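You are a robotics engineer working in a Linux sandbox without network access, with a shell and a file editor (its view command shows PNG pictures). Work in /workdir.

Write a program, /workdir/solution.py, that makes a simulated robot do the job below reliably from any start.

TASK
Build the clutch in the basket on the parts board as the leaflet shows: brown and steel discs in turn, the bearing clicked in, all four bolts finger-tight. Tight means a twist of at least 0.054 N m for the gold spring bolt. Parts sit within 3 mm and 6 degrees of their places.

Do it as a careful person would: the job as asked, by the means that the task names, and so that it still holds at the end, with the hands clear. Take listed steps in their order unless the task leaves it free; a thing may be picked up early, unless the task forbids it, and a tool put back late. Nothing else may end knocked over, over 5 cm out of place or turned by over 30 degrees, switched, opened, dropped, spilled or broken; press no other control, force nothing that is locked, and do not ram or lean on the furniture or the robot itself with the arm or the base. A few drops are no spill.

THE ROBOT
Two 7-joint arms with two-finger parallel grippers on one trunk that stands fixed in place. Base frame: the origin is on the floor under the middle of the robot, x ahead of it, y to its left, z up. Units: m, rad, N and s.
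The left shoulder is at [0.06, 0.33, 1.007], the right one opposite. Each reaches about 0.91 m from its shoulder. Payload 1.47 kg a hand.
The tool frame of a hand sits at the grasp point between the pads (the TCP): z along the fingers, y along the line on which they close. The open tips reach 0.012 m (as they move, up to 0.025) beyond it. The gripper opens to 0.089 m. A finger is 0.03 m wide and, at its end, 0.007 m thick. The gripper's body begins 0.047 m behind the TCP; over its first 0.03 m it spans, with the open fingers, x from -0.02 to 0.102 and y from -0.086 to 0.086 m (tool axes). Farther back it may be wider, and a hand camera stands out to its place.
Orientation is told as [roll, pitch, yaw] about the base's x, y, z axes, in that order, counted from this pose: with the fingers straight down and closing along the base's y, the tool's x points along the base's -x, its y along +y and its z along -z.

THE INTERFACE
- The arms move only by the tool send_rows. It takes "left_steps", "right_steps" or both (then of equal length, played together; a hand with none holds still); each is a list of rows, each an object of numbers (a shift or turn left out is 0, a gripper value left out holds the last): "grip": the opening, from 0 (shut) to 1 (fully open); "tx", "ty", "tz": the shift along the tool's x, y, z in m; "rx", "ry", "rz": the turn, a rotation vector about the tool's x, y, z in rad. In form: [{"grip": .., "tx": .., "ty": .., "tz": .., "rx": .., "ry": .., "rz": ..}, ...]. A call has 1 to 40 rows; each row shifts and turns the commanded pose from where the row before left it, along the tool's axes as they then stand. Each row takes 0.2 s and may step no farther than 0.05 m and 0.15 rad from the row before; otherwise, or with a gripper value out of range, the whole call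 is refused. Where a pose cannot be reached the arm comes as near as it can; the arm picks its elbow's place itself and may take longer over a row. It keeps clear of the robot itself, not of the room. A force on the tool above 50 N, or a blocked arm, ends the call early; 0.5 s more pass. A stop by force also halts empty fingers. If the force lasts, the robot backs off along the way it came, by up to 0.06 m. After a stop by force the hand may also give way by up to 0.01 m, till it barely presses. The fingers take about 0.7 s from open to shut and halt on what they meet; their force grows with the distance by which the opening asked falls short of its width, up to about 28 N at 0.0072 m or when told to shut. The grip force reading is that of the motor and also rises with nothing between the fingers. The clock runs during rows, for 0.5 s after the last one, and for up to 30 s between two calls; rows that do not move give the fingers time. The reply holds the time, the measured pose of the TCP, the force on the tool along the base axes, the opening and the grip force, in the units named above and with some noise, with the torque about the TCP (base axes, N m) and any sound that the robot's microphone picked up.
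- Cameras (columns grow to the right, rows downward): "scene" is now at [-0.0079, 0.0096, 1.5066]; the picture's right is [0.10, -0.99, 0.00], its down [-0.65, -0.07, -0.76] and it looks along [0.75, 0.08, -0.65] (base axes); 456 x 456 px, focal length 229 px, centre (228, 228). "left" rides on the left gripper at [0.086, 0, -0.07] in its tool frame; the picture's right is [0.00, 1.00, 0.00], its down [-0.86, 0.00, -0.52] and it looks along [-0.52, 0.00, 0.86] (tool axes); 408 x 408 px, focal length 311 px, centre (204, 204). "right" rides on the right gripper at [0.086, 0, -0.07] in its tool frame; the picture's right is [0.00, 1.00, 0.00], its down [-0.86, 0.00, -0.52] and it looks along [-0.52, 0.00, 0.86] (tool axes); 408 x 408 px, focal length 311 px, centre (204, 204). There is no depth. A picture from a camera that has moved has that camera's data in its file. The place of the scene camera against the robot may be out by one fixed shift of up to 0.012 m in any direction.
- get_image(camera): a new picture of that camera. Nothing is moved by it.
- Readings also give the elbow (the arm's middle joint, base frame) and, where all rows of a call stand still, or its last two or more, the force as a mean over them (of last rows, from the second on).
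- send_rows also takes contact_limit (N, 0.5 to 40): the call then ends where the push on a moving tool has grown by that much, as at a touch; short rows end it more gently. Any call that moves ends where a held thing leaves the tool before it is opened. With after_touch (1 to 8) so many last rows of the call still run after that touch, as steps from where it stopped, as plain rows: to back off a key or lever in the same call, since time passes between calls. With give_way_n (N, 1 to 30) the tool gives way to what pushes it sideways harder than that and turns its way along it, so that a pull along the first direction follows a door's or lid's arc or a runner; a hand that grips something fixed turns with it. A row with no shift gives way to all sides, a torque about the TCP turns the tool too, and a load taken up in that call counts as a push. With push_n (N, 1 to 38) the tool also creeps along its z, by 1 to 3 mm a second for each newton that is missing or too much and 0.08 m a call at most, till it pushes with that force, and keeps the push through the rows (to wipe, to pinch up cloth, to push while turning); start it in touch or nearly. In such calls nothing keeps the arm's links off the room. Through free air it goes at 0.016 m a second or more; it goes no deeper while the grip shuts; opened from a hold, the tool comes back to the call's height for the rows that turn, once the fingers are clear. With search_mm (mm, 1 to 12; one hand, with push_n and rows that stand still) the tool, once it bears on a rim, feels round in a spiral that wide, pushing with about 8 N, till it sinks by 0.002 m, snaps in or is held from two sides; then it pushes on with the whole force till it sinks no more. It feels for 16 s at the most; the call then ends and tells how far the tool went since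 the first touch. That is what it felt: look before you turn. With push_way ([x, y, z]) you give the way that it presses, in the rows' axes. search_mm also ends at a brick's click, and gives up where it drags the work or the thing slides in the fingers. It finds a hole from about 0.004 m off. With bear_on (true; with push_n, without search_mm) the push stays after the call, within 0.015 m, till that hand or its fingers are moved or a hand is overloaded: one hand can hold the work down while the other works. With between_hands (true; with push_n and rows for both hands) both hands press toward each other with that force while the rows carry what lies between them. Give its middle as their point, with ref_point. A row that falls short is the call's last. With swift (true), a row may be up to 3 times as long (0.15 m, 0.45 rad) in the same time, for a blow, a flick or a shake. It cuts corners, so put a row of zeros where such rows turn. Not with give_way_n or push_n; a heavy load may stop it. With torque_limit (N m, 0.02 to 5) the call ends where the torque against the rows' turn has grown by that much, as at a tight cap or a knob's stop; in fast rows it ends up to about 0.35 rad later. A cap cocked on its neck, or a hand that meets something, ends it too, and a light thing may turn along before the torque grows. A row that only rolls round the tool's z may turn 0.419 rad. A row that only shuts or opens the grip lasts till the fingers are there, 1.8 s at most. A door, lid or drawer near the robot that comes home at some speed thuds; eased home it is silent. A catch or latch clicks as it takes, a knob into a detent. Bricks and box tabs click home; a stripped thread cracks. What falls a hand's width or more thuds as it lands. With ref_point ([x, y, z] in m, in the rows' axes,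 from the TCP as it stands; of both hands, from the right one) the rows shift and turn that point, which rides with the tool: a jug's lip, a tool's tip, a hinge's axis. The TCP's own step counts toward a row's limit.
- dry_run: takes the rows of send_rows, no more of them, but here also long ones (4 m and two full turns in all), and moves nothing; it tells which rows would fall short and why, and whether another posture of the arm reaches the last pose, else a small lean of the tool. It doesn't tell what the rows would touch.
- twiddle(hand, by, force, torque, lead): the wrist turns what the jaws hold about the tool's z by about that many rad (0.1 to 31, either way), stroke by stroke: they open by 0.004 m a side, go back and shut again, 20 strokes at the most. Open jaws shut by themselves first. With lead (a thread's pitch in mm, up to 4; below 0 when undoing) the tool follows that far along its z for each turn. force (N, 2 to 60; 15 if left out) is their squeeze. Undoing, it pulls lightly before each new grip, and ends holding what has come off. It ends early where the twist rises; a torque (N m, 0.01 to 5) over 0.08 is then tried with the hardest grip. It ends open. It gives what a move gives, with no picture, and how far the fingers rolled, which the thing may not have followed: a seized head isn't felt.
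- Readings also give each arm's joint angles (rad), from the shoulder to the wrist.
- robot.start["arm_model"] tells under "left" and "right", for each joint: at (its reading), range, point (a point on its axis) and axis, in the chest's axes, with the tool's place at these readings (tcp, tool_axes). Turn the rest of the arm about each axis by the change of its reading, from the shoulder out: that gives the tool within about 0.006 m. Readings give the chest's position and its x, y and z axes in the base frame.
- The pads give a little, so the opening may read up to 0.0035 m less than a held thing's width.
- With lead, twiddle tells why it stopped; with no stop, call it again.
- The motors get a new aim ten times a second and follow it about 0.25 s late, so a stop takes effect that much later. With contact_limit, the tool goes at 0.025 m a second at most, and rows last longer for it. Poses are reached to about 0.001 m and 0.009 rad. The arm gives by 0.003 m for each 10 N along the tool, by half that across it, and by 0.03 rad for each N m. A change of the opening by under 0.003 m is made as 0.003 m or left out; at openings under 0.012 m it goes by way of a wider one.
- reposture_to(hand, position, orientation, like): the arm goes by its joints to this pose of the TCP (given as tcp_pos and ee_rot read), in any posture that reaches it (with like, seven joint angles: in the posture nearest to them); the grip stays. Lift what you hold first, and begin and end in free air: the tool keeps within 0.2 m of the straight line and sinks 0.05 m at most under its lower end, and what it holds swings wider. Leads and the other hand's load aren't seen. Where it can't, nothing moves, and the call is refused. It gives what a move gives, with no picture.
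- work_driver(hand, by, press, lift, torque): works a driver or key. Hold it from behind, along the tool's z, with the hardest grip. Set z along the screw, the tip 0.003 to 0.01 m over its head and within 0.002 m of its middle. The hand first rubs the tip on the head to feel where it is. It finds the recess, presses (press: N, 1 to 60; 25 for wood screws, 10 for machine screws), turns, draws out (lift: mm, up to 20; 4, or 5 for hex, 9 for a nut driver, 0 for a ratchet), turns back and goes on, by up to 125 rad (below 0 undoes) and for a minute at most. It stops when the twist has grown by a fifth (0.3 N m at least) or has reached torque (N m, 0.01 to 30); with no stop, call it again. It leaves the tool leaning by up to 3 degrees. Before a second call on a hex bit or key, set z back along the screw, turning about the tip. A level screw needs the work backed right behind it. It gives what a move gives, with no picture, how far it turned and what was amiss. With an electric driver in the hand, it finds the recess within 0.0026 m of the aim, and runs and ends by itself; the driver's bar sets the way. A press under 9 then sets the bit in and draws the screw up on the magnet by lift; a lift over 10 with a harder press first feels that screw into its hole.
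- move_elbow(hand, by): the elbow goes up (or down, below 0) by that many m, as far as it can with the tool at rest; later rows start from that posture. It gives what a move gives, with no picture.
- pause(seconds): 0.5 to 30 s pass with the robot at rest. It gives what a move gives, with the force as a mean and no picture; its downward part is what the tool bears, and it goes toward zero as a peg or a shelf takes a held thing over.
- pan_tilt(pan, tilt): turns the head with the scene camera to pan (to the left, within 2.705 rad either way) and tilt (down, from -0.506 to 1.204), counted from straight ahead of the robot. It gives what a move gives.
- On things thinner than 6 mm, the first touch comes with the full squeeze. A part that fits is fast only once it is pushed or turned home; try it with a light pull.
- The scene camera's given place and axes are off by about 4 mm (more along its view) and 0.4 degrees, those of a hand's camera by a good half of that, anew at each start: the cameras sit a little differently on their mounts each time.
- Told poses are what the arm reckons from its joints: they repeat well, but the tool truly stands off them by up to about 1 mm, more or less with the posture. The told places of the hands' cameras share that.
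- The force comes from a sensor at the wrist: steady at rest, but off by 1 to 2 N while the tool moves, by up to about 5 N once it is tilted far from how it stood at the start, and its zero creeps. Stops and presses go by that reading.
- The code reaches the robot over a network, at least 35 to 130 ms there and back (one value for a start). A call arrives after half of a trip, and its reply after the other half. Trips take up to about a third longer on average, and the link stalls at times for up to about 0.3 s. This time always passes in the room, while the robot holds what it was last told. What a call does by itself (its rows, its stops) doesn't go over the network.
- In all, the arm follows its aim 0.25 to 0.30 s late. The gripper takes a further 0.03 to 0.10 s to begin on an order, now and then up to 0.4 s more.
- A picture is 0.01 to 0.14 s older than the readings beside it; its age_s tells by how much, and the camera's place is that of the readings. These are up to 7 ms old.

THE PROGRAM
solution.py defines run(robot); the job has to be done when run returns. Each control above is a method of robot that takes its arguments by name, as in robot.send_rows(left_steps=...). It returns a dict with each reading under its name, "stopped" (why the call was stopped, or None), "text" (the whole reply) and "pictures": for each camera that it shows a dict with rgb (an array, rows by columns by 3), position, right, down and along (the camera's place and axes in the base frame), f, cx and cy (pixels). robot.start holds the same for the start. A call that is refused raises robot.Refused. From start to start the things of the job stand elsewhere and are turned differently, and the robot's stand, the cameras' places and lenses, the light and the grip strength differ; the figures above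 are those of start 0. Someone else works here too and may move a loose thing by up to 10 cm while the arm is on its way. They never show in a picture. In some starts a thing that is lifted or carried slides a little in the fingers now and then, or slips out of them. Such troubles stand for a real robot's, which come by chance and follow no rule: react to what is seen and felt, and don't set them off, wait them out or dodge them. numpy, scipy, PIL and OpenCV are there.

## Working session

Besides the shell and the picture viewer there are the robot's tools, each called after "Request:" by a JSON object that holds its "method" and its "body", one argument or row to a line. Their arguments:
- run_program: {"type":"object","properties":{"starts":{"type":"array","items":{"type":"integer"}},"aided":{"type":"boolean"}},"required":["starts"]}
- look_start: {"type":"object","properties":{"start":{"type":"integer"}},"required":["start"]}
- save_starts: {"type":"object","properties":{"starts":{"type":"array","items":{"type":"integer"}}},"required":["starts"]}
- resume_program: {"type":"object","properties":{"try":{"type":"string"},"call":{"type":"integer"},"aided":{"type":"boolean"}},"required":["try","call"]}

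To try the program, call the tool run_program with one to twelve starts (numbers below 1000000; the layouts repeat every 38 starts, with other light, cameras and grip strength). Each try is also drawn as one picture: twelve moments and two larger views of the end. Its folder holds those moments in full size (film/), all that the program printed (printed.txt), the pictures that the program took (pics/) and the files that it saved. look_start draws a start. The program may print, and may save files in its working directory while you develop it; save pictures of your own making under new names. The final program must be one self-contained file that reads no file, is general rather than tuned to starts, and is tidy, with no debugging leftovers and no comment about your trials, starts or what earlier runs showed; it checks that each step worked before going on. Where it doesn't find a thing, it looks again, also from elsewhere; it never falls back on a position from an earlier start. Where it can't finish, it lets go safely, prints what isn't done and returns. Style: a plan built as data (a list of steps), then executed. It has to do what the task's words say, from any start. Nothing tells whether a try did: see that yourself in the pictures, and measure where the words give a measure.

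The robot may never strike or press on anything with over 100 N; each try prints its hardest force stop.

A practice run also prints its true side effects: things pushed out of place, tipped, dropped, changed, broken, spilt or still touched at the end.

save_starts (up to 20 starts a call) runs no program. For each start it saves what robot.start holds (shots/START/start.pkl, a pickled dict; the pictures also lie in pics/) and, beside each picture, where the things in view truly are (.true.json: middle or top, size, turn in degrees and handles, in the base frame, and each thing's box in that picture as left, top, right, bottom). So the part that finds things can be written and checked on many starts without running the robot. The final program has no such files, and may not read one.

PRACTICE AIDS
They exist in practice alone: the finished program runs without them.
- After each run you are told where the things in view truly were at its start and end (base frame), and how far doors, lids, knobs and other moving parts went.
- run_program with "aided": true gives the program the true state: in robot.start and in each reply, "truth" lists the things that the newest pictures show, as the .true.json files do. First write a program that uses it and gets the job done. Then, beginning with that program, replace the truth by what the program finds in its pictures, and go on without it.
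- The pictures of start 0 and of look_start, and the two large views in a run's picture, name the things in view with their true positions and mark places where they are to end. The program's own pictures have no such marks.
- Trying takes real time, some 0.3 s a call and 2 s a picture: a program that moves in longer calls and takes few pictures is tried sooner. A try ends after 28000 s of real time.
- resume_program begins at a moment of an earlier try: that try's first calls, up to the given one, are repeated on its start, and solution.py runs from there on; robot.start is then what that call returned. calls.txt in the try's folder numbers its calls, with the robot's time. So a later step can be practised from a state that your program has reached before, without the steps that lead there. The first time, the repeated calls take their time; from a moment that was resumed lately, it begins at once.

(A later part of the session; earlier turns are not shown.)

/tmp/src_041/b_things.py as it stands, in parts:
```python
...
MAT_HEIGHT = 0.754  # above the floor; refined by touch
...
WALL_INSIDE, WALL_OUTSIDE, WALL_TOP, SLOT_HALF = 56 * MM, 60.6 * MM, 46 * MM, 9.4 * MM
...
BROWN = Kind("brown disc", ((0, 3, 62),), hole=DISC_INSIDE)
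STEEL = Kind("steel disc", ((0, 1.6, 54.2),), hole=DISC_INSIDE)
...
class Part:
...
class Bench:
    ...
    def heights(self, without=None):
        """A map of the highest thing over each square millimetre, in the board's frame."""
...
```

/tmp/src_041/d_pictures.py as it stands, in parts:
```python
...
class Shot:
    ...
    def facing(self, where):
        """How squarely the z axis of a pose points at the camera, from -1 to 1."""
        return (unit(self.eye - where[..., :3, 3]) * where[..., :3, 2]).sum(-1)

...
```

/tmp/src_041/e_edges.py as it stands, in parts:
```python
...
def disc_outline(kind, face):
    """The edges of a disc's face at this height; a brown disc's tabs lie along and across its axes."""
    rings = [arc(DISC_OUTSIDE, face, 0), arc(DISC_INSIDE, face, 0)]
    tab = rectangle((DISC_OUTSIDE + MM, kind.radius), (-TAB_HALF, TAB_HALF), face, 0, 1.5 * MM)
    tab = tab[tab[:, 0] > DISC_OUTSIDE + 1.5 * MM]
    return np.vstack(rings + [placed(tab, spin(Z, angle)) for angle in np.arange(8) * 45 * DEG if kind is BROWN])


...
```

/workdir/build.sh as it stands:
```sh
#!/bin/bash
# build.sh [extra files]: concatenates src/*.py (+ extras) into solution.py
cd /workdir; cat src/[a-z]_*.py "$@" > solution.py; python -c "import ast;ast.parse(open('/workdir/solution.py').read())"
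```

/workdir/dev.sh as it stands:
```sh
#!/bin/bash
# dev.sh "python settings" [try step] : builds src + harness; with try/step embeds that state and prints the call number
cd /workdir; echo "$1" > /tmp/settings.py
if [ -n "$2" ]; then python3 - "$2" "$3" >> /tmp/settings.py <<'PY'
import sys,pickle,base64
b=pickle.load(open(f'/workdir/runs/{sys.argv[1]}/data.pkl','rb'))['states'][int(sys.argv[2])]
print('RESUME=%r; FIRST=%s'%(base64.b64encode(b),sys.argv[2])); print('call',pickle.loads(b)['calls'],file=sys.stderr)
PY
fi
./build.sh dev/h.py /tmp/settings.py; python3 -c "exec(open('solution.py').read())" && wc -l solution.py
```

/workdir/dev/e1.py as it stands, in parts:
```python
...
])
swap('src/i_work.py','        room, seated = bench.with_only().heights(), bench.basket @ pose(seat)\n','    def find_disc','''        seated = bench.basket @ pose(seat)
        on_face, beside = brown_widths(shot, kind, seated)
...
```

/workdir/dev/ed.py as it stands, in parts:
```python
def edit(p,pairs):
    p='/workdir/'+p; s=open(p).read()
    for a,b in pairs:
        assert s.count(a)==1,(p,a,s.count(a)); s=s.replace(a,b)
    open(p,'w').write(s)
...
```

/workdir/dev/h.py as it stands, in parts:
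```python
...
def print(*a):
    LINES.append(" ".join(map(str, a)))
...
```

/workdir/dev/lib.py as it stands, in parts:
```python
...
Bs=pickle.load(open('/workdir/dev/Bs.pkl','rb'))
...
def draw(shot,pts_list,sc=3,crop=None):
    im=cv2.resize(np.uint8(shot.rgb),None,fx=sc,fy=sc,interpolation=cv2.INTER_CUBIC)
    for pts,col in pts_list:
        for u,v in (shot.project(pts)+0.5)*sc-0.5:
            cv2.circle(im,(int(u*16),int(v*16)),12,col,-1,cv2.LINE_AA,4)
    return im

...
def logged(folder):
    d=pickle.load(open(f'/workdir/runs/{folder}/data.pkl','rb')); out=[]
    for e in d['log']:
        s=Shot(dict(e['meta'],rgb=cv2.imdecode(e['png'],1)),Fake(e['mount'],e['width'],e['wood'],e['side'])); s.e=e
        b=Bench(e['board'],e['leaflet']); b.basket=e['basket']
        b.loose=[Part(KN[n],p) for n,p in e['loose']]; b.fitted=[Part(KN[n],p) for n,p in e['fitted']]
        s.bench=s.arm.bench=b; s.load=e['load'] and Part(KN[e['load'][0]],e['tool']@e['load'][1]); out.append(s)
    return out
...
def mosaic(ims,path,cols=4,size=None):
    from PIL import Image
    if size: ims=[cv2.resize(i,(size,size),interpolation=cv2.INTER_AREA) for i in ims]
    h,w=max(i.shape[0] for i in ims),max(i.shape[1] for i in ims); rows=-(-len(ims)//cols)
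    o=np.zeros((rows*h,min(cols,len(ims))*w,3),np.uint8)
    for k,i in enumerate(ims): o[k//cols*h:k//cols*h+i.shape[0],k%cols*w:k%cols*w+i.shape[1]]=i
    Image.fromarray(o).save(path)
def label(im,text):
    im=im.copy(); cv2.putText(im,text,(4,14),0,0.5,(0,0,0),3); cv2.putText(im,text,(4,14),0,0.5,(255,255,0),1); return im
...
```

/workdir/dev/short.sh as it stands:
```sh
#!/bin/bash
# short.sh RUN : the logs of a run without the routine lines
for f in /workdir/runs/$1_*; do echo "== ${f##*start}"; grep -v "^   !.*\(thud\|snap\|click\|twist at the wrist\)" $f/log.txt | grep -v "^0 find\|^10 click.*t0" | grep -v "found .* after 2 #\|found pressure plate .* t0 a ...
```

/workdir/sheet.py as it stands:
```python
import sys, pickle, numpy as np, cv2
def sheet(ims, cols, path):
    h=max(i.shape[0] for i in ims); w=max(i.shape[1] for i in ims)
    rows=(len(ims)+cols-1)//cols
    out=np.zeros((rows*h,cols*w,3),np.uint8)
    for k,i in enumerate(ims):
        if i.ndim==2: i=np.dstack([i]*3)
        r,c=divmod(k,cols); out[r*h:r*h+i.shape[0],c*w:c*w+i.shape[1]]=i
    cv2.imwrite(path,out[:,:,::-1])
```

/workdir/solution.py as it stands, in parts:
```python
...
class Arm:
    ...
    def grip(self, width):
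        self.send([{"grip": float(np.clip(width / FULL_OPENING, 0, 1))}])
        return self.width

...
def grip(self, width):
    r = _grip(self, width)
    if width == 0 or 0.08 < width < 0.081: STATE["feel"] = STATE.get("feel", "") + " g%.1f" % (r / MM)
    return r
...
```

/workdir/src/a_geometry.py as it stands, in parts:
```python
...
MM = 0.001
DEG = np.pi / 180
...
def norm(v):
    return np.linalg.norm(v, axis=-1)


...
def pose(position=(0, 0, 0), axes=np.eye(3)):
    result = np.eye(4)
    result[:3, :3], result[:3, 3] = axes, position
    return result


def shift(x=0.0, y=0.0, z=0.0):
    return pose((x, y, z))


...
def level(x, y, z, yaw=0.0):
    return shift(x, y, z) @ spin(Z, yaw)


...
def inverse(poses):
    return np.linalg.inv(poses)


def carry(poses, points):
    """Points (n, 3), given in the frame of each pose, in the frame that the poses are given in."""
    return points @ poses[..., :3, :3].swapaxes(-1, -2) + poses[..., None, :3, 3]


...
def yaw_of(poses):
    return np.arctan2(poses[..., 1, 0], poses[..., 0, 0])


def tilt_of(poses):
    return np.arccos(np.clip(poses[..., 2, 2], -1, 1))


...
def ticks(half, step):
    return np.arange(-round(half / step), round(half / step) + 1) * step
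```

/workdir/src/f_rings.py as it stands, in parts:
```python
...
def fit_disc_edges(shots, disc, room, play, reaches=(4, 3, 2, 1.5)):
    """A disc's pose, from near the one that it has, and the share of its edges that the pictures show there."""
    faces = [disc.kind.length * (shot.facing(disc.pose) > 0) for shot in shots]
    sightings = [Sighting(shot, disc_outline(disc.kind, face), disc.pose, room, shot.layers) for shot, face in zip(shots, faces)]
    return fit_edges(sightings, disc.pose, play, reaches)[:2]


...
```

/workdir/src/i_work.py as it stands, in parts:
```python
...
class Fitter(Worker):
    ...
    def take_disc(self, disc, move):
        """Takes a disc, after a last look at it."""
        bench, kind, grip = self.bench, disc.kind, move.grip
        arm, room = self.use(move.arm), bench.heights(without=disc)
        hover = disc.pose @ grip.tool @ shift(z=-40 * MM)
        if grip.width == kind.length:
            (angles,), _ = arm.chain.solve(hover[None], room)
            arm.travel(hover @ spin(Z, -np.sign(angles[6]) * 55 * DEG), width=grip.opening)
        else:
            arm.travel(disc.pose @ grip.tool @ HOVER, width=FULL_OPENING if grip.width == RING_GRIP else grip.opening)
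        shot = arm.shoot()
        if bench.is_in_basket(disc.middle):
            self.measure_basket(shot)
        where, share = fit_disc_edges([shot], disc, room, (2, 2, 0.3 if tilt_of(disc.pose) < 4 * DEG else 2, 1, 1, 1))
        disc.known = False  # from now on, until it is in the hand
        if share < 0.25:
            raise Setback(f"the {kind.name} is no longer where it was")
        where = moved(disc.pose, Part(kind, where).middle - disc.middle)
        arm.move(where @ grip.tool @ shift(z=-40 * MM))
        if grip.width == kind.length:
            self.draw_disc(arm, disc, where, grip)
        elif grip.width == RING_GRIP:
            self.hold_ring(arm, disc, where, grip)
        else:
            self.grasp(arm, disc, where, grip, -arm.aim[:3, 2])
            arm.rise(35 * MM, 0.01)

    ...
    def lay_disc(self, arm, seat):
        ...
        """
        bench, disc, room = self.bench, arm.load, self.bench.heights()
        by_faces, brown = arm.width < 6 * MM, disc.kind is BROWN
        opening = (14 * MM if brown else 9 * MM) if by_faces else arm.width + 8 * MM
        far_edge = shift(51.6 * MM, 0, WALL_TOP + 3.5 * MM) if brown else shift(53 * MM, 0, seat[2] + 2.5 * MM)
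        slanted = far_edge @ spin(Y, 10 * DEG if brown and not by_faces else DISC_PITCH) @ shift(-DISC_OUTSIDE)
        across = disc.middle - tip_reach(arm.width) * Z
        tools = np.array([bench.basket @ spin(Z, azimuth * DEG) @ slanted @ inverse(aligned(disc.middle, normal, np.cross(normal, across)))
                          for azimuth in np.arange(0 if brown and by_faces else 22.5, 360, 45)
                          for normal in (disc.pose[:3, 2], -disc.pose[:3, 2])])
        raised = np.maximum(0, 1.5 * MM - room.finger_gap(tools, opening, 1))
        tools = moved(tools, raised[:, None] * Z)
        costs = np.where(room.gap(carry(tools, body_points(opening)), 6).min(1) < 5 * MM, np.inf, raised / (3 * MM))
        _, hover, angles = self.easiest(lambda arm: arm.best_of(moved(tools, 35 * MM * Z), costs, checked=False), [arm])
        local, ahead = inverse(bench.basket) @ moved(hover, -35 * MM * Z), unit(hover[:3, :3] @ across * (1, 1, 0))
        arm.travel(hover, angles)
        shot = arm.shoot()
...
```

```bash
cd /workdir && cat runs/044_start1942/log.txt | cut -c1-200; sed -n 368,381p runs/041_start1942/calls.txt; dev/short.sh 041 | grep -v "^[0-9]* [a-z0-9 ]*  c[0-9]" | grep -v "the pressure plate isn't to be seen" | cut -c1-130
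```

```text
   ! 325 send_rows stopped in row 4 (left hand): the held thing left the tool;  
brown disc 4: the left arm was stopped: the held thing left the tool
   found brown disc [-119, 208, 57] t89 after 5 shots (from #1) err 1.5 true t90
   take [-119, 208, 57] t89: left pinch tool t1 cost 0.0 z1.5
7 brown disc 4  c398 t663  -102.7 g2.9 -103.4 g3.1 -68.8 -39.7 g80.4 -40.5 | [-0.3  0.6  0.2] t0 y135
   found pressure plate [92, -155, -2] t0 after 5 shots (from #11) err 0.5 true t0
8 pressure plate  c457 t766  -17.2 g33.1 T37.8 g0.0 T50.9 | [-0.2  0.6  0.5] t0 y180
9 bearing  c505 t834  T-12.8 g25.7 T47.2 g0.0 T53.9 | 
368 628.8 s pause
369 628.8 s get_image
370 630.0 s pause
371 630.9 s send_rows
372 633.9 s send_rows
373 634.9 s send_rows
374 636.9 s send_rows
375 639.0 s send_rows
376 643.5 s send_rows
377 645.0 s send_rows
378 646.1 s pause
379 646.2 s get_image
380 647.3 s pause
381 651.1 s send_rows
== 1939
   ! 144 send_rows stopped in row 6 (left hand): SLIP;  
steel disc 1: the left arm was stopped: SLIP
   found steel disc [-4, 111, 35] t13 after 5 shots (from #22) err 1.7 true t12
   take [-4, 111, 35] t13: left EDGE tool t13 cost 3.9 z21.3
   ! 393 send_rows stopped in row 1 (left hand): SLIP;  
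   found plate [81, -181, -1] t0 after 5 shots (from #53) err 1.1 true t0
plate: the plate is no longer where it was
   found plate [39, -223, -2] t0 after 5 shots (from #60) err 0.8 true t0
   ! 557 send_rows stopped in row 12 (left hand): SLIP; 
bearing: the left arm was stopped: SLIP
spring tilt 90: right lean 60 w17 30/60 -> 0
== 1941
   ! 246 send_rows stopped in row 4 (left hand): SLIP;  
brown disc 3: the left arm was stopped: SLIP
   found brown disc [-79, 200, 59] t86 after 5 shots (from #33) err 1.7 true t87
   take [-79, 200, 59] t86: left pinch tool t8 cost 0.1 z1.5
   ! 282 send_rows stopped in row 4 (left hand): SLIP;  
brown disc 3: the left arm was stopped: SLIP
   found brown disc [-81, 200, 58] t87 after 5 shots (from #39) err 3.3 true t88
   take [-81, 200, 58] t87: left pinch tool t7 cost 0.1 z1.5
   found plate [101, -171, 0] t0 after 5 shots (from #57) err 1.7 true t0
   ! 535 send_rows stopped in row 3 (right hand): SLIP; 
bearing: the right arm was stopped: SLIP
== 1942
   ! 325 send_rows stopped in row 4 (left hand): SLIP;  
brown disc 4: the left arm was stopped: SLIP
   found brown disc [-119, 208, 57] t89 after 5 shots (from #41) err 1.3 true t90
   take [-119, 208, 57] t89: left pinch tool t14 cost 0.6 z1.5
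   found plate [93, -155, -1] t0 after 5 shots (from #49) err 0.6 true t0
plate: the plate isn't in its seat
   found plate [0, 1, 36] t6 after 9 shots (from #57) err 0.4 true t6
plate tilt 6: right lean 0 w33 6/0 -> seat
plate: the plate isn't in its seat
   found plate [1, 1, 36] t6 after 9 shots (from #70) err 0.8 true t6
plate tilt 6: right lean 0 w33 6/0 -> seat
plate: the plate isn't in its seat
plate: the plate isn't to be seen
plate: the plate isn't to be seen
plate: the plate isn't to be seen
plate: the plate isn't to be seen
8 plate FAILED c1524 t3243  -17.0 g33.1 T37.5 g0.0 T61.2 -56.6 g32.4 T36.5 g0.0 T61.3 -55.8 g33.1 T43
== 1943
brown disc 1: the brown disc is no longer where it was
   found brown disc [-6, 208, 57] t90 after 5 shots (from #17) err 0.6 true t90
   take [-6, 208, 57] t90: left pinch tool t0 cost 0.0 z1.5
brown disc 2: the brown disc is no longer where it was
   found brown disc [-46, 209, 56] t89 after 5 shots (from #31) err 0.2 true t90
   take [-46, 209, 56] t89: left pinch tool t1 cost 0.0 z1.5
brown disc 3: the brown disc is no longer where it was
   found brown disc [-80, 209, 55] t90 after 5 shots (from #45) err 1.7 true t90
   take [-80, 209, 55] t90: left pinch tool t0 cost 0.0 z1.5
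   found plate [46, -168, -1] t0 after 5 shots (from #63) err 1.4 true t0
bearing tilt 90: right lean -30 w26 60/30 -> 0
bearing: the fingers missed the bearing
bearing tilt 59: right lean 0 w26 59/0 -> seat
bearing: the bearing is no longer where it was
bearing tilt 61: right lean 0 w26 61/0 -> seat
bearing: the fingers missed the bearing
bearing: no grip takes the bearing from where it lies
bearing tilt 50: right lean 45 w26 11/45 -> 0
spring tilt 90: right lean 0 w33 18/18 -> ROUGH
spring tilt 90: left lean 60 w17 30/60 -> 0
== 1946
   take [4, 10, 45] t0: left HOLD tool t0 cost 0.2 z14.5
   found plate [-27, -195, -2] t0 after 5 shots (from #45) err 1.6 true t0
bolt tilt 120: right lean -75 w20 46/15 -> 60
bolt tilt 55: right lean 0 w10 55/0 -> seat
== 1947
brown disc 1: the left arm finds no free way
brown disc 1: the left arm fell short of its goal
brown disc 1: the left arm fell short of its goal
brown disc 1: the left arm fell short of its goal
brown disc 1: the left arm fell short of its goal
1 brown disc 1 FAILED c153 t218  -102.2 g2.7 | 
== 1952
   ! 299 send_rows stopped in row 4 (left hand): SLIP;  
steel disc 3: the left arm was stopped: SLIP
   found steel disc [98, 209, 51] t90 after 5 shots (from #38) err 1.8 true t90
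   take [98, 209, 51] t90: left pinch tool t0 cost 0.0 z0.8
   found plate [60, -180, -2] t0 after 5 shots (from #51) err 0.6 true t0
spring tilt 0: left lean 30 w17 30/30 -> seat
spring tilt 90: right lean -45 w17 45/45 -> 0
== 1953
   found plate [83, -191, -2] t1 after 5 shots (from #45) err 0.4 true t0
spring tilt 90: right lean -45 w17 45/45 -> 0
spring tilt 90: left lean 60 w17 30/60 -> 0
   ! 640 send_rows stopped in row 31 (left hand): SLIP; 
spring 3: the left arm was stopped: SLIP
== 1956
   ! 299 send_rows stopped in row 4 (left hand): SLIP;  
steel disc 3: the left arm was stopped: SLIP
   found steel disc [99, 208, 51] t90 after 5 shots (from #38) err 1.0 true t90
   take [99, 208, 51] t90: left pinch tool t0 cost 0.0 z0.8
   found plate [60, -180, -2] t0 after 5 shots (from #51) err 0.7 true t0
spring tilt 90: left lean -30 w17 60/30 -> seat
bolt tilt 121: right lean 120 w20 3/52 -> 68
bolt tilt 62: left lean 0 w10 61/0 -> seat
lifter pin: the fingers missed the lifter pin
== 1957
   found plate [80, -177, -2] t0 after 5 shots (from #45) err 0.5 true t0
spring tilt 90: left lean -60 w17 30/47 -> 15
lifter pin tilt 93: right lean 0 w14 0/0 -> ROUGH
lifter pin tilt 90: right lean 90 w14 0/0 -> 90
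lifter pin tilt 90: right lean -30 w14 60/30 -> 0
== 1958
   found plate [68, -186, -2] t0 after 5 shots (from #45) err 0.3 true t0
bearing tilt 0: right lean 15 w26 15/15 -> 0
spring 2: the spring isn't in its seat
bolt 3: the fingers missed the bolt
bolt tilt 122: left lean -75 w20 48/15 -> 60
bolt tilt 57: left lean 0 w10 56/0 -> seat
== 1959
   found plate [60, -180, -1] t0 after 5 shots (from #45) err 0.6 true t0
plate: the plate doesn't go in
   found plate [62, -191, -1] t0 after 5 shots (from #52) err 0.9 true t0
bearing: the bearing is no longer where it was
lifter pin tilt 90: right lean 90 w14 0/0 -> 90
lifter pin tilt 90: right lean -30 w14 60/30 -> 0
```

```bash
cd /workdir && cat > dev/x7.py <<'EOF'
_restore = restore
def restore(robot, blob):
    f = _restore(robot, blob); d = next(p for p in f.bench.loose if p.kind is BROWN); d.pose = f.bench.basket @ shift(z=WALL_TOP); d.known = False
    return f
LAST = 7
EOF
./dev.sh "$(cat dev/x7.py)" 041_start1942 7
```

```text
2533 solution.pycall 312
```

Request:
{"method": "resume_program", "body": {
  "try": "041_start1942",
  "call": 376,
  "aided": true
}}

```text
start 1942: the program ran to its end; ended at 768 s after 71 calls; force stops 0; side effects: none; picture: runs/045_start1942/film.png
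truly, at the start (base frame, m): brown friction disc middle [0.457, 0.298, 0.81], turned -90.0 degrees; steel clutch disc middle [0.601, 0.298, 0.805], turned -90.0 degrees; brown friction disc middle [0.493, 0.298, 0.81], turned -90.0 degrees; steel clutch disc middle [0.637, 0.298, 0.805], turned -90.0 degrees; brown friction disc middle [0.529, 0.298, 0.81], turned -90.0 degrees; steel clutch disc middle [0.673, 0.298, 0.805], turned -90.0 degrees; brown friction disc middle [0.565, 0.298, 0.81], turned -90.0 degrees; four-cup pressure plate middle [0.667, -0.065, 0.765], turned -167.0 degrees; red clutch spring middle [0.398, 0.009, 0.754], turned -145.0 degrees; red clutch spring middle [0.43, 0.069, 0.766], turned 104.0 degrees; red clutch spring middle [0.553, -0.173, 0.766], turned -55.0 degrees; red clutch spring middle [0.569, -0.225, 0.766], turned -36.0 degrees; black lifter pin middle [0.585, -0.258, 0.761], turned 19.0 degrees; gold spring bolt middle [0.682, -0.163, 0.763], turned 0.0 degrees; gold spring bolt middle [0.434, -0.075, 0.763], turned -117.0 degrees; gold spring bolt middle [0.467, -0.252, 0.763], turned 143.0 degrees
truly, at the end (base frame, m): brown friction disc middle [0.575, 0.09, 0.789], turned 90.0 degrees; brown friction disc middle [0.575, 0.091, 0.784], turned 45.0 degrees; brown friction disc middle [0.575, 0.09, 0.78], turned 180.0 degrees; steel clutch disc middle [0.575, 0.089, 0.787], turned -13.0 degrees; brown friction disc middle [0.575, 0.09, 0.775], turned 180.0 degrees; four-cup pressure plate middle [0.667, -0.065, 0.765], turned -167.0 degrees; gold spring bolt middle [0.467, 0.114, 0.763], turned 8.0 degrees
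7 brown disc 4  c382 t761  -25.4 g18.0 -56.9 -39.8 g79.9 -39.8 | [-0.4 -0.4  0.5] t0 y90
```

```bash
cd /workdir && cat runs/045_start1942/log.txt | cut -c1-200; cat > dev/s9.py <<'EOF'
from lib import *
ims=[]
for f in sorted(glob.glob('/workdir/runs/04[1]*/data.pkl')+glob.glob('/workdir/runs/038*/data.pkl')):
    folder=f.split('/')[-2]; out=[]
    for s in logged(folder):
        if s.e['tag'].startswith('take_disc'):
            kind=BROWN if 'brown' in s.e['step'] else STEEL
            disc=next(p for p in s.bench.loose if p.kind is kind); room=s.bench.heights(without=disc)
            if tilt_of(disc.pose)<60*DEG: continue
            w,share=fit_disc_edges([s],disc,room,(2,2,2,1,1,1))
            out.append(('B' if kind is BROWN else 's')+'%d'%(share*100))
            if share<0.27: ims.append(label(draw(s,[(carry(w,disc_outline(kind,kind.length*(s.facing(w)>0))[::2,:3]),(0,255,255))],sc=2),folder))
    print(folder,' '.join(out))
mosaic(ims[:6],'/workdir/v/a.png',3,560)
EOF
cd dev; python3 s9.py
```

```text
   found brown disc [-2, -72, 26] t28 after 5 shots (from #1) err 1.4 true t28
   take [-2, -72, 26] t28: left EDGE tool t28 cost 3.8 z22.1
7 brown disc 4  c382 t761  -25.4 g18.0 -56.9 -39.8 g79.9 -39.8 | [-0.4 -0.4  0.5] t0 y90
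038_start1902 B72 s84 B68 s79 B72 s77 B69
038_start1906 B70 s84 B70 s84 B70 s80 B73
038_start1907 B69 s81 B70 s80 B68 s73 B64
038_start1911 B72 s78 B70 s81 B72 s76 B65
038_start1912 B74 s73 B67
038_start1916 B73 s79 B67 s81 B70 s77 B70
038_start1917 B76 s77 B69 s86 B70 s81 B72
038_start1924 B71 s84 B71 s81 B70 s78 B69
038_start1927 B67 s85 B70 s84 B68 s76 B70
038_start1928 B65 s81 B69 s79 B66 s82 B67
038_start1934 B74 s75 B72 s76 B72 B62 s71 B73
038_start1936 B74 s79 B69 s82 B71 s79 B71
041_start1939 B72 s86 B51 s81 B68 s82 B66
041_start1941 B69 s81 B66 s81 B66 B72 B45 s82 B73
041_start1942 B73 s78 B71 s77 B70 s69 B72 B65
041_start1943 B23 B69 s84 B23 B70 s57 B20 B39 s32 B25
041_start1946 B71 s84 B70 s84 B72 s82 B69
041_start1947 B70
041_start1952 B75 s78 B70 s83 B71 s75 s75 B72
041_start1953 B68 s77 B66 s75 B68 s69 B66
041_start1956 B75 s76 B74 s77 B70 s75 s75 B73
041_start1957 B79 s84 B73 s79 B73 s75 B77
041_start1958 B72 s79 B71 s81 B75 s80 B71
041_start1959 B73 s77 B74 s77 B77 s77 B73
```

View /workdir/v/a.png

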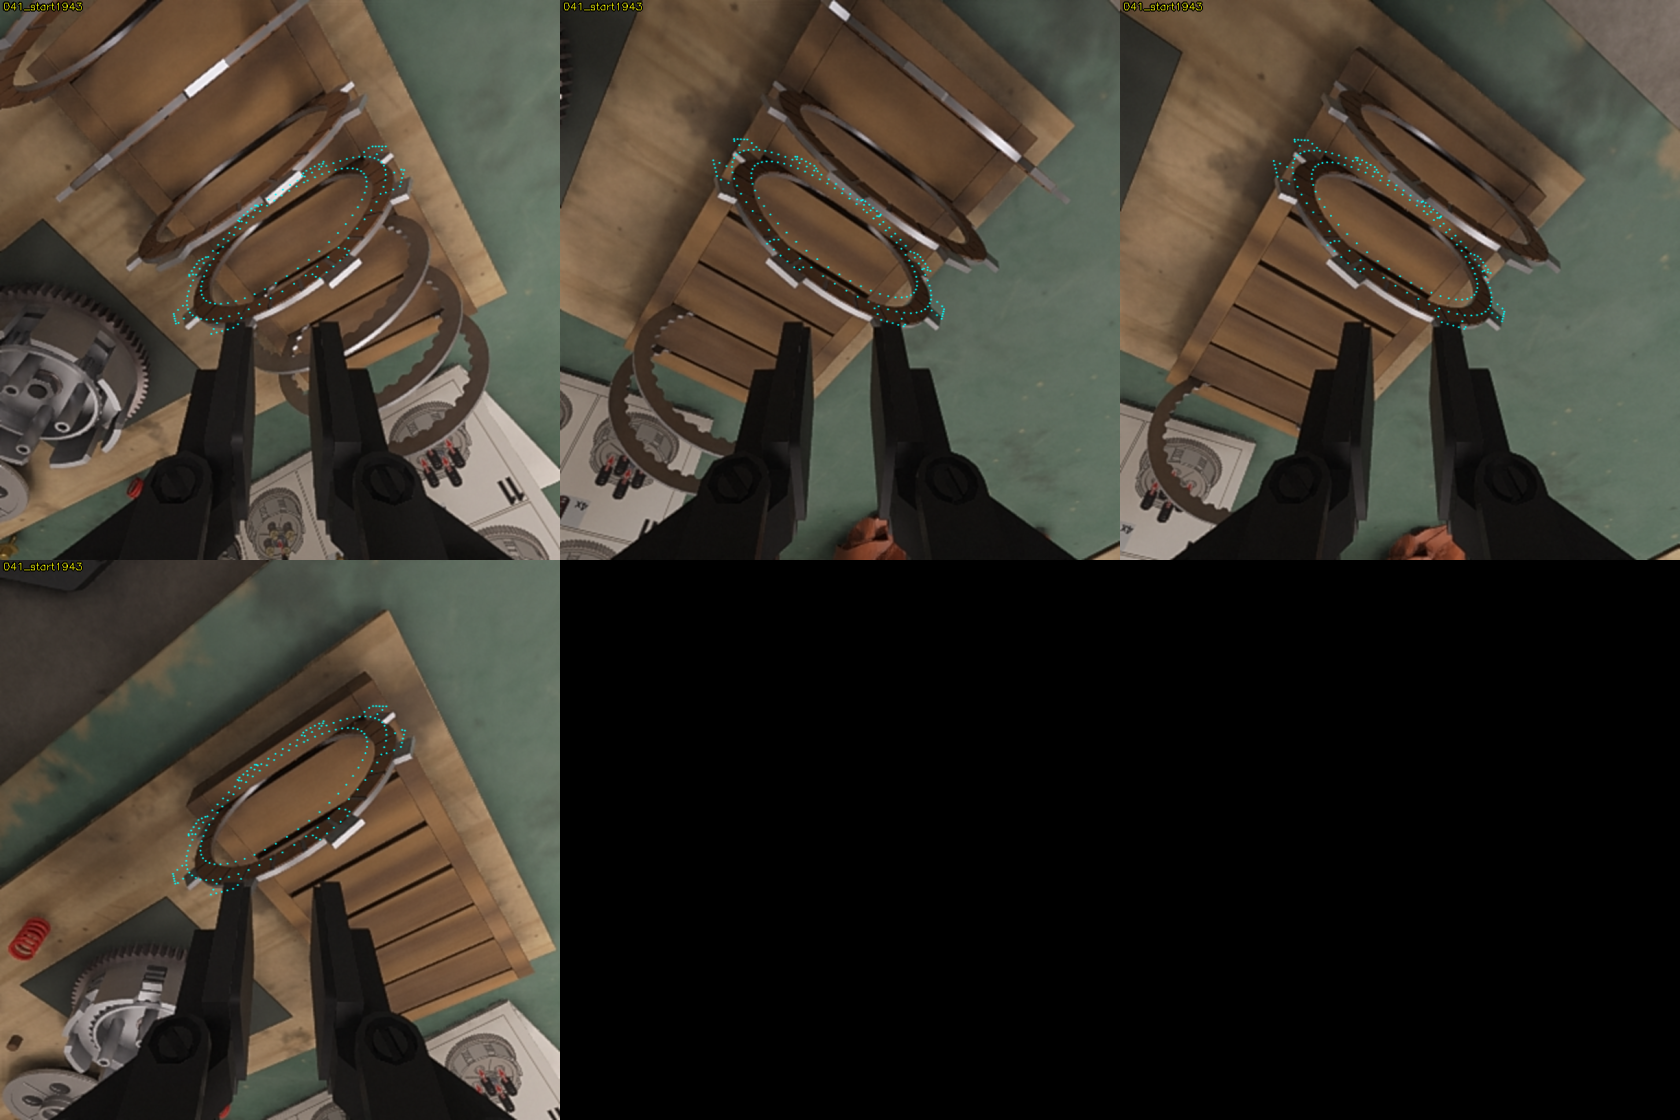

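Request:
{"method": "resume_program", "body": {
  "try": "041_start1942",
  "call": 378,
  "aided": true
}}

```text
start 1942: the program ran to its end; ended at 779 s after 73 calls; force stops 0; side effects: none; picture: runs/046_start1942/film.png
truly, at the start (base frame, m): brown friction disc middle [0.457, 0.298, 0.81], turned -90.0 degrees; steel clutch disc middle [0.601, 0.298, 0.805], turned -90.0 degrees; brown friction disc middle [0.493, 0.298, 0.81], turned -90.0 degrees; steel clutch disc middle [0.637, 0.298, 0.805], turned -90.0 degrees; brown friction disc middle [0.529, 0.298, 0.81], turned -90.0 degrees; steel clutch disc middle [0.673, 0.298, 0.805], turned -90.0 degrees; brown friction disc middle [0.565, 0.298, 0.81], turned -90.0 degrees; four-cup pressure plate middle [0.667, -0.065, 0.765], turned -167.0 degrees; red clutch spring middle [0.398, 0.009, 0.754], turned -145.0 degrees; red clutch spring middle [0.43, 0.069, 0.766], turned 104.0 degrees; red clutch spring middle [0.553, -0.173, 0.766], turned -55.0 degrees; red clutch spring middle [0.569, -0.225, 0.766], turned -36.0 degrees; black lifter pin middle [0.585, -0.258, 0.761], turned 19.0 degrees; gold spring bolt middle [0.682, -0.163, 0.763], turned 0.0 degrees; gold spring bolt middle [0.434, -0.075, 0.763], turned -117.0 degrees; gold spring bolt middle [0.467, -0.252, 0.763], turned 143.0 degrees
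truly, at the end (base frame, m): brown friction disc middle [0.575, 0.09, 0.789], turned 90.0 degrees; brown friction disc middle [0.575, 0.091, 0.784], turned 45.0 degrees; steel clutch disc middle [0.575, 0.09, 0.782], turned 166.0 degrees; brown friction disc middle [0.575, 0.09, 0.78], turned 180.0 degrees; steel clutch disc middle [0.575, 0.089, 0.787], turned -13.0 degrees; brown friction disc middle [0.575, 0.09, 0.775], turned 180.0 degrees; four-cup pressure plate middle [0.667, -0.065, 0.765], turned -167.0 degrees; red clutch spring middle [0.398, 0.009, 0.754], turned -145.0 degrees; red clutch spring middle [0.43, 0.069, 0.766], turned 104.0 degrees; gold spring bolt middle [0.467, 0.114, 0.763], turned 8.0 degrees
7 brown disc 4  c382 t770  -26.5 g18.0 -56.8 T40.2 g81.6 -39.9 | [-0.4 -0.4 -0.1] t0 y90
```

```bash
cd /workdir && cat runs/046_start1942/log.txt | cut -c1-200; grep -n "^RACK" -A3 src/b_things.py; cat > dev/s10.py <<'EOF'
from lib import *
for f in sorted(glob.glob('/workdir/runs/04[1]*/data.pkl')+glob.glob('/workdir/runs/038*/data.pkl')):
    folder=f.split('/')[-2]; n=int(folder.split('start')[1]); B=Bs[n%38]; true=level(B[0],B[1],MAT_HEIGHT,B[2])
    S=logged(folder); s=[s for s in S if s.e['tag'].startswith('take_disc')][0]
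    disc=next(p for p in s.bench.loose if p.kind is BROWN)
    T=min([t for t in s.e['truth'] if 'brown' in t['name']],key=lambda t:norm(np.array(t['centre'])-disc.middle))
    rel=inverse(true)@s.bench.board
    print(folder,np.round(rel[:3,3]/MM,1),round(yaw_of(rel)/DEG,2),'disc err',np.round(true[:3,:3].T@(disc.middle-T['centre'])/MM,1), round(yaw_of(inverse(true)@s.bench.basket)/DEG,2))
EOF
cd dev; python3 s10.py; sed -n '/def get_bearings/,/def confirm/p' ../src/h_eyes.py | head -120
```

```text
   found brown disc [-2, -72, 26] t28 after 5 shots (from #1) err 1.6 true t28
   take [-2, -72, 26] t28: left EDGE tool t28 cost 3.8 z22.1
7 brown disc 4  c382 t770  -26.5 g18.0 -56.8 T40.2 g81.6 -39.9 | [-0.4 -0.4 -0.1] t0 y90
74:RACK_Y = 0.208
75:RACK = [(BROWN, x, 0.056) for x in (-0.010, -0.046, -0.082, -0.118)] + [(STEEL, x, 0.051) for x in (0.026, 0.062, 0.098)]
76-
77-
78-@dataclass(eq=False)
038_start1902 [ 0.6  0.3 -0.4] 0.37 disc err [-0.8  0.3 -0.4] 0.37
038_start1906 [-0.4 -0.7 -0.6] -0.02 disc err [-0.3 -0.7 -0.6] -0.02
038_start1907 [-0.8  0.   0.2] -0.09 disc err [-0.5  0.   0.2] -0.09
038_start1911 [-0.4 -0.4  0. ] -0.21 disc err [ 0.4 -0.4  0. ] -0.21
038_start1912 [-0.   0.  -0.4] 0.1 disc err [-0.4  0.  -0.4] 0.1
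038_start1916 [-0.  -0.3 -0.1] -0.01 disc err [-0.  -0.3 -0.1] -0.01
038_start1917 [-0.3 -0.4 -0.1] 0.07 disc err [-0.5 -0.4 -0.1] 0.07
038_start1924 [ 0.4  0.3 -0.2] 0.04 disc err [ 0.3  0.3 -0.2] 0.04
038_start1927 [-0.6 -0.1  0. ] -0.01 disc err [-0.5 -0.1  0. ] -0.01
038_start1928 [-0.   1.6 -0. ] 0.33 disc err [-1.2  1.5 -0. ] 0.33
038_start1934 [0.  0.3 0.2] -0.23 disc err [0.8 0.4 0.2] -0.23
038_start1936 [ 0.1  0.3 -0.3] -0.1 disc err [ 0.5  0.3 -0.3] -0.1
041_start1939 [-0.1  0.1  0.3] -0.09 disc err [0.2 0.1 0.3] -0.09
041_start1941 [-0.2  0.  -0.4] 0.08 disc err [-0.5 -0.  -0.4] 0.08
041_start1942 [ 0.2  0.3 -0.4] -0.16 disc err [ 0.8  0.4 -0.4] -0.16
041_start1943 [-0.4 -0.5 -0.1] 0.45 disc err [-2.  -0.6 -0.1] 0.45
041_start1946 [-0.   0.4 -0.5] -0.05 disc err [ 0.2  0.4 -0.5] -0.05
041_start1947 [-0.   0.1 -0.3] -0.01 disc err [ 0.   0.1 -0.3] -0.01
041_start1952 [ 0.3  0.2 -0.1] -0.16 disc err [ 0.9  0.2 -0.1] -0.16
041_start1953 [-0.8  1.1 -0. ] -0.25 disc err [ 0.1  1.2 -0. ] -0.25
041_start1956 [ 0.6 -0.7 -0.1] 0.06 disc err [ 0.4 -0.7 -0.1] 0.06
041_start1957 [ 0.3 -0.  -0.4] -0.29 disc err [ 1.3  0.  -0.4] -0.29
041_start1958 [0.5 0.2 0.1] -0.1 disc err [0.9 0.3 0.1] -0.1
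041_start1959 [-0.3 -0.1 -0.1] -0.08 disc err [ 0.  -0.1 -0.1] -0.08
    def get_bearings(self, _):
        """Finds board, leaflet and parts, and calibrates the hands' cameras."""
        self.find_board()
        shots = [shot for arm in self.both for shot in self.calibrate(arm)]
        self.arms = [arm for arm in self.both if any(shot.arm is arm for shot in shots)]
        if not self.arms:
            raise Setback("no arm reaches the basket")
        self.find_leaflet(shots)
        views = self.tour(SURVEY)
        self.find_leaflet(shots + views)
        self.note_parts(views)

    def find_leaflet(self, shots):
        board = self.bench.board
        where, match = match_pattern(shots, paleness, leaflet_pattern, (board @ shift(0.2, 0, TABLE_TOP))[:3, 3], 0.09,
                                     yaw_of(board) + ticks(24 * DEG, 2 * DEG), 5 * MM)
        if match > 0.6:
            papers = [cv2.GaussianBlur(paper_map(shot), None, 1.0)[..., None] * (0.5, 0) for shot in shots]
            sightings = [Sighting(shot, LEAFLET_OUTLINE, where, None, paper) for shot, paper in zip(shots, papers)]
            where = scan(sightings, where, 0.04, 5 * DEG, 3 * MM, LEAFLET_HALF)
            self.bench.leaflet = fit_edges(sightings, where, (4, 4, 0, 0, 0, 1.5), (5, 3, 2))[0]

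    def tour(self, views):
        """Pictures of points of the board, as far as the arms reach."""
        shots = []
        for x, y, distance, elevation in views:
            with contextlib.suppress(Setback):
                shots.append(self.look((self.bench.board @ shift(x, y))[:3, 3], distance, elevation))
        return shots

    def note_parts(self, shots):
        """Notes where the pictures show small parts."""
        bench = self.bench
        bench.loose = [part for part in bench.loose if part.kind not in SMALL_PARTS]
        for kind, count in SMALL_PARTS.items():
            missing = count - sum(part.kind is kind for part in bench.fitted)
            for rank, (likelihood, middle) in enumerate(spot_parts(shots, kind, bench)):
                if missing and (rank < missing + 1 or likelihood > 0.2):
                    bench.loose.append(Part(kind, pose(middle - kind.length / 2 * Z)))

    def find(self, kind):
        """A loose part of this kind, with its pose measured from close by."""
        if kind is PLATE:
            return self.find_plate()
        for views in None, SURVEY, SEARCH:
            if views:
                self.note_parts(self.tour(views))
            for part in [part for part in self.bench.loose if part.kind is kind]:
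                with contextlib.suppress(Setback):
                    if part.misses < 2 and self.inspect(part):
                        return part
                self.bench.loose.remove(part)
        on_assembly = Part(kind, self.bench.basket @ shift(z=WALL_TOP))
        if not self.inspect(on_assembly):
            raise Setback(f"no {kind.name} is to be seen")
        self.bench.loose.insert(0, on_assembly)
        return on_assembly

    def inspect(self, part):
        """Works out from two close pictures how a part lies; False if they don't show it.

        A bearing that both show edge on is looked at once more, as its face tells which way up it is.
        """
        shots, edge_on = [self.look(part.middle, 0.17, 55).without_fitted(part.kind)], None
        for elevation in 38, 60:
            shots.append(self.look(part.middle, 0.17, elevation, shots, [shots[0].arm], edge_on).without_fitted(part.kind))
            for pair in [[earlier, shots[-1]] for earlier in shots[:-1]]:
                study = Study(part.kind, pair, self.bench.heights(without=part))
                where = study.any_pose(part.middle)
                if study.agrees(where):
                    part.pose, part.shots = where, pair
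                    if part.kind is not BEARING or len(shots) > 2 or max(abs(shot.facing(where)) for shot in pair) > 0.45:
                        return True
                    edge_on = where[:3, 2]
        return False

    def find_plate(self):
        bench = self.bench
        plate = next((part for part in bench.loose if part.kind is PLATE), Part(PLATE, bench.board @ shift(0.06, -0.18)))
        bench.loose = [plate] + [part for part in bench.loose if part.kind is not PLATE]
        self.search_ring(plate)
        return plate

    def confirm(self, part, shot):
```

```bash
cd /workdir && cat > dev/s9.py <<'EOF'
from lib import *
ims=[]
for f in sorted(glob.glob('/workdir/runs/04[1]*/data.pkl')+glob.glob('/workdir/runs/038*/data.pkl')):
    folder=f.split('/')[-2]; out=[]
    for s in logged(folder):
        if s.e['tag'].startswith('take_disc'):
            kind=BROWN if 'brown' in s.e['step'] else STEEL
            disc=next(p for p in s.bench.loose if p.kind is kind); room=s.bench.heights(without=disc)
            if tilt_of(disc.pose)<60*DEG: continue
            w0,share0=fit_disc_edges([s],disc,room,(2,2,2,1,1,1))
            w,share=max((fit_disc_edges([s],Part(kind,disc.pose@shift(z=by*MM)),room,(2,2,2,1,1,1)) for by in (0,-3.5,3.5)),key=lambda f:f[1])
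            T=min([t for t in s.e['truth'] if kind.name[:5] in t['name']],key=lambda t:norm(np.array(t['centre'])-disc.middle))
            out.append(('B' if kind is BROWN else 's')+'%d'%(share*100)+('(%d)'%(share0*100) if share>share0+0.05 else '')+':%.1f'%((Part(kind,w).middle-T['centre'])@w[:3,2]/MM))
    print(folder,' '.join(out))
s=logged('046_start1942')[0]; mosaic([np.uint8(s.rgb)],'/workdir/v/a.png')
EOF
cd dev; python3 s9.py
```

```text
038_start1902 B72:1.2 s84:0.5 B68:1.1 s79:0.6 B72:1.0 s77:0.6 B69:1.0
038_start1906 B70:0.9 s84:0.2 B70:0.8 s84:0.2 B70:1.0 s80:0.4 B73:1.4
038_start1907 B69:0.4 s81:-0.1 B70:0.3 s80:-0.2 B68:0.4 s75:-0.6 B64:0.6
038_start1911 B72:0.5 s78:0.2 B70:0.2 s83:-0.2 B72:0.3 s80:-0.1 B65:0.6
038_start1912 B74:1.3 s73:0.1 B67:1.0
038_start1916 B73:1.2 s79:0.4 B67:1.3 s81:0.4 B70:1.2 s77:0.7 B70:1.0
038_start1917 B76:-0.1 s77:-0.6 B69:0.0 s86:-0.5 B70:0.1 s81:-0.3 B72:0.0
038_start1924 B71:1.6 s84:0.8 B71:1.4 s81:0.6 B70:1.4 s78:1.2 B69:1.7
038_start1927 B67:0.5 s85:0.1 B70:0.6 s84:0.0 B68:0.7 s76:0.1 B70:0.6
038_start1928 B65:0.7 s83:0.6 B70:1.5 s79:0.9 B72(66):1.3 s82:1.1 B69:1.2
038_start1934 B74:0.6 s75:-0.5 B72:0.5 s76:-0.4 B72:0.7 B62:0.4 s73:-0.2 B73:0.6
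038_start1936 B74:1.4 s79:0.8 B69:1.3 s82:0.8 B71:1.3 s79:0.7 B71:1.3
041_start1939 B72:1.4 s86:0.8 B52:0.5 s81:0.8 B68:1.5 s82:0.9 B66:1.6
041_start1941 B69:0.4 s81:0.0 B66:0.6 s81:0.3 B66:0.8 B72:-0.6 B75(45):-0.6 s82:-0.1 B73:0.8
041_start1942 B73:1.4 s78:0.6 B71:1.5 s77:0.6 B70:1.4 s69:0.3 B72:1.2 B65:1.2
041_start1943 B73(23):2.1 B69:-2.0 s84:1.4 B66(23):2.2 B70:2.2 s79(57):1.6 B68(20):2.1 B76(39):-2.8 s80(32):1.5 B70(25):2.4
041_start1946 B71:0.4 s84:0.2 B70:0.5 s84:-0.0 B72:0.4 s85:-0.4 B69:0.6
041_start1947 B70:1.6
041_start1952 B75:1.5 s78:0.9 B70:1.6 s83:0.8 B71:1.7 s75:0.8 s75:0.8 B72:1.6
041_start1953 B68:1.2 s77:0.1 B66:1.0 s75:0.2 B68:1.1 s69:0.1 B66:1.0
041_start1956 B75:1.2 s76:0.5 B74:1.3 s77:0.4 B70:1.1 s75:0.7 s75:-0.6 B73:1.2
041_start1957 B79:1.1 s84:0.3 B73:1.0 s80:0.3 B73:1.2 s78:0.3 B77:1.2
041_start1958 B72:0.7 s82:0.2 B71:1.1 s84:0.2 B75:0.8 s82:-0.0 B71:0.8
041_start1959 B73:1.7 s77:0.6 B74:1.4 s77:0.8 B77:1.5 s77:0.9 B73:1.6
```

View /workdir/v/a.png

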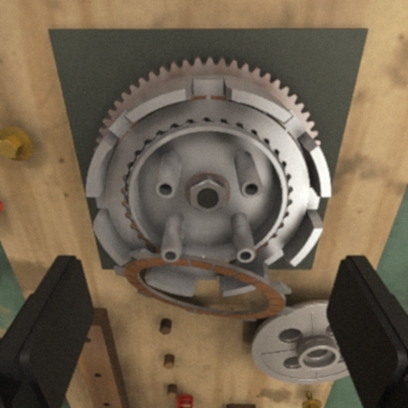

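```bash
cd /workdir/dev && cat > e3.py <<'EOF'
from ed import *
edit('src/i_work.py',[
("""        where, share = fit_disc_edges([shot], disc, room, (2, 2, 0.3 if tilt_of(disc.pose) < 4 * DEG else 2, 1, 1, 1))
""","""        play = 2, 2, 0.3 if tilt_of(disc.pose) < 4 * DEG else 2, 1, 1, 1
        starts = [Part(kind, disc.pose @ shift(z=by * MM)) for by in ticks(3.5 * (grip.width == kind.length), 3.5)]
        where, share = max((fit_disc_edges([shot], start, room, play) for start in starts), key=lambda fit: fit[1])
""")])
EOF
python3 e3.py; cd ..; grep -n "def ticks" -A4 src/a_geometry.py; ./dev.sh "LAST=3
import random
_R = random.Random()
def OFF(): return _R.choice((12, 14, 15, 16, 17, 19, 22.5, 26, 28, 29, 30, 31, 33))"; python3 - <<'EOF'
s=open('/workdir/solution.py').read()
a="np.arange(0 if brown and by_faces else 22.5, 360, 45)"; assert s.count(a)==1
open('/workdir/solution.py','w').write(s.replace(a,"np.arange(OFF() if brown and by_faces else 22.5, 360, 45)"))
EOF
```

```text
126:def ticks(half, step):
127-    return np.arange(-round(half / step), round(half / step) + 1) * step
2533 solution.py
```

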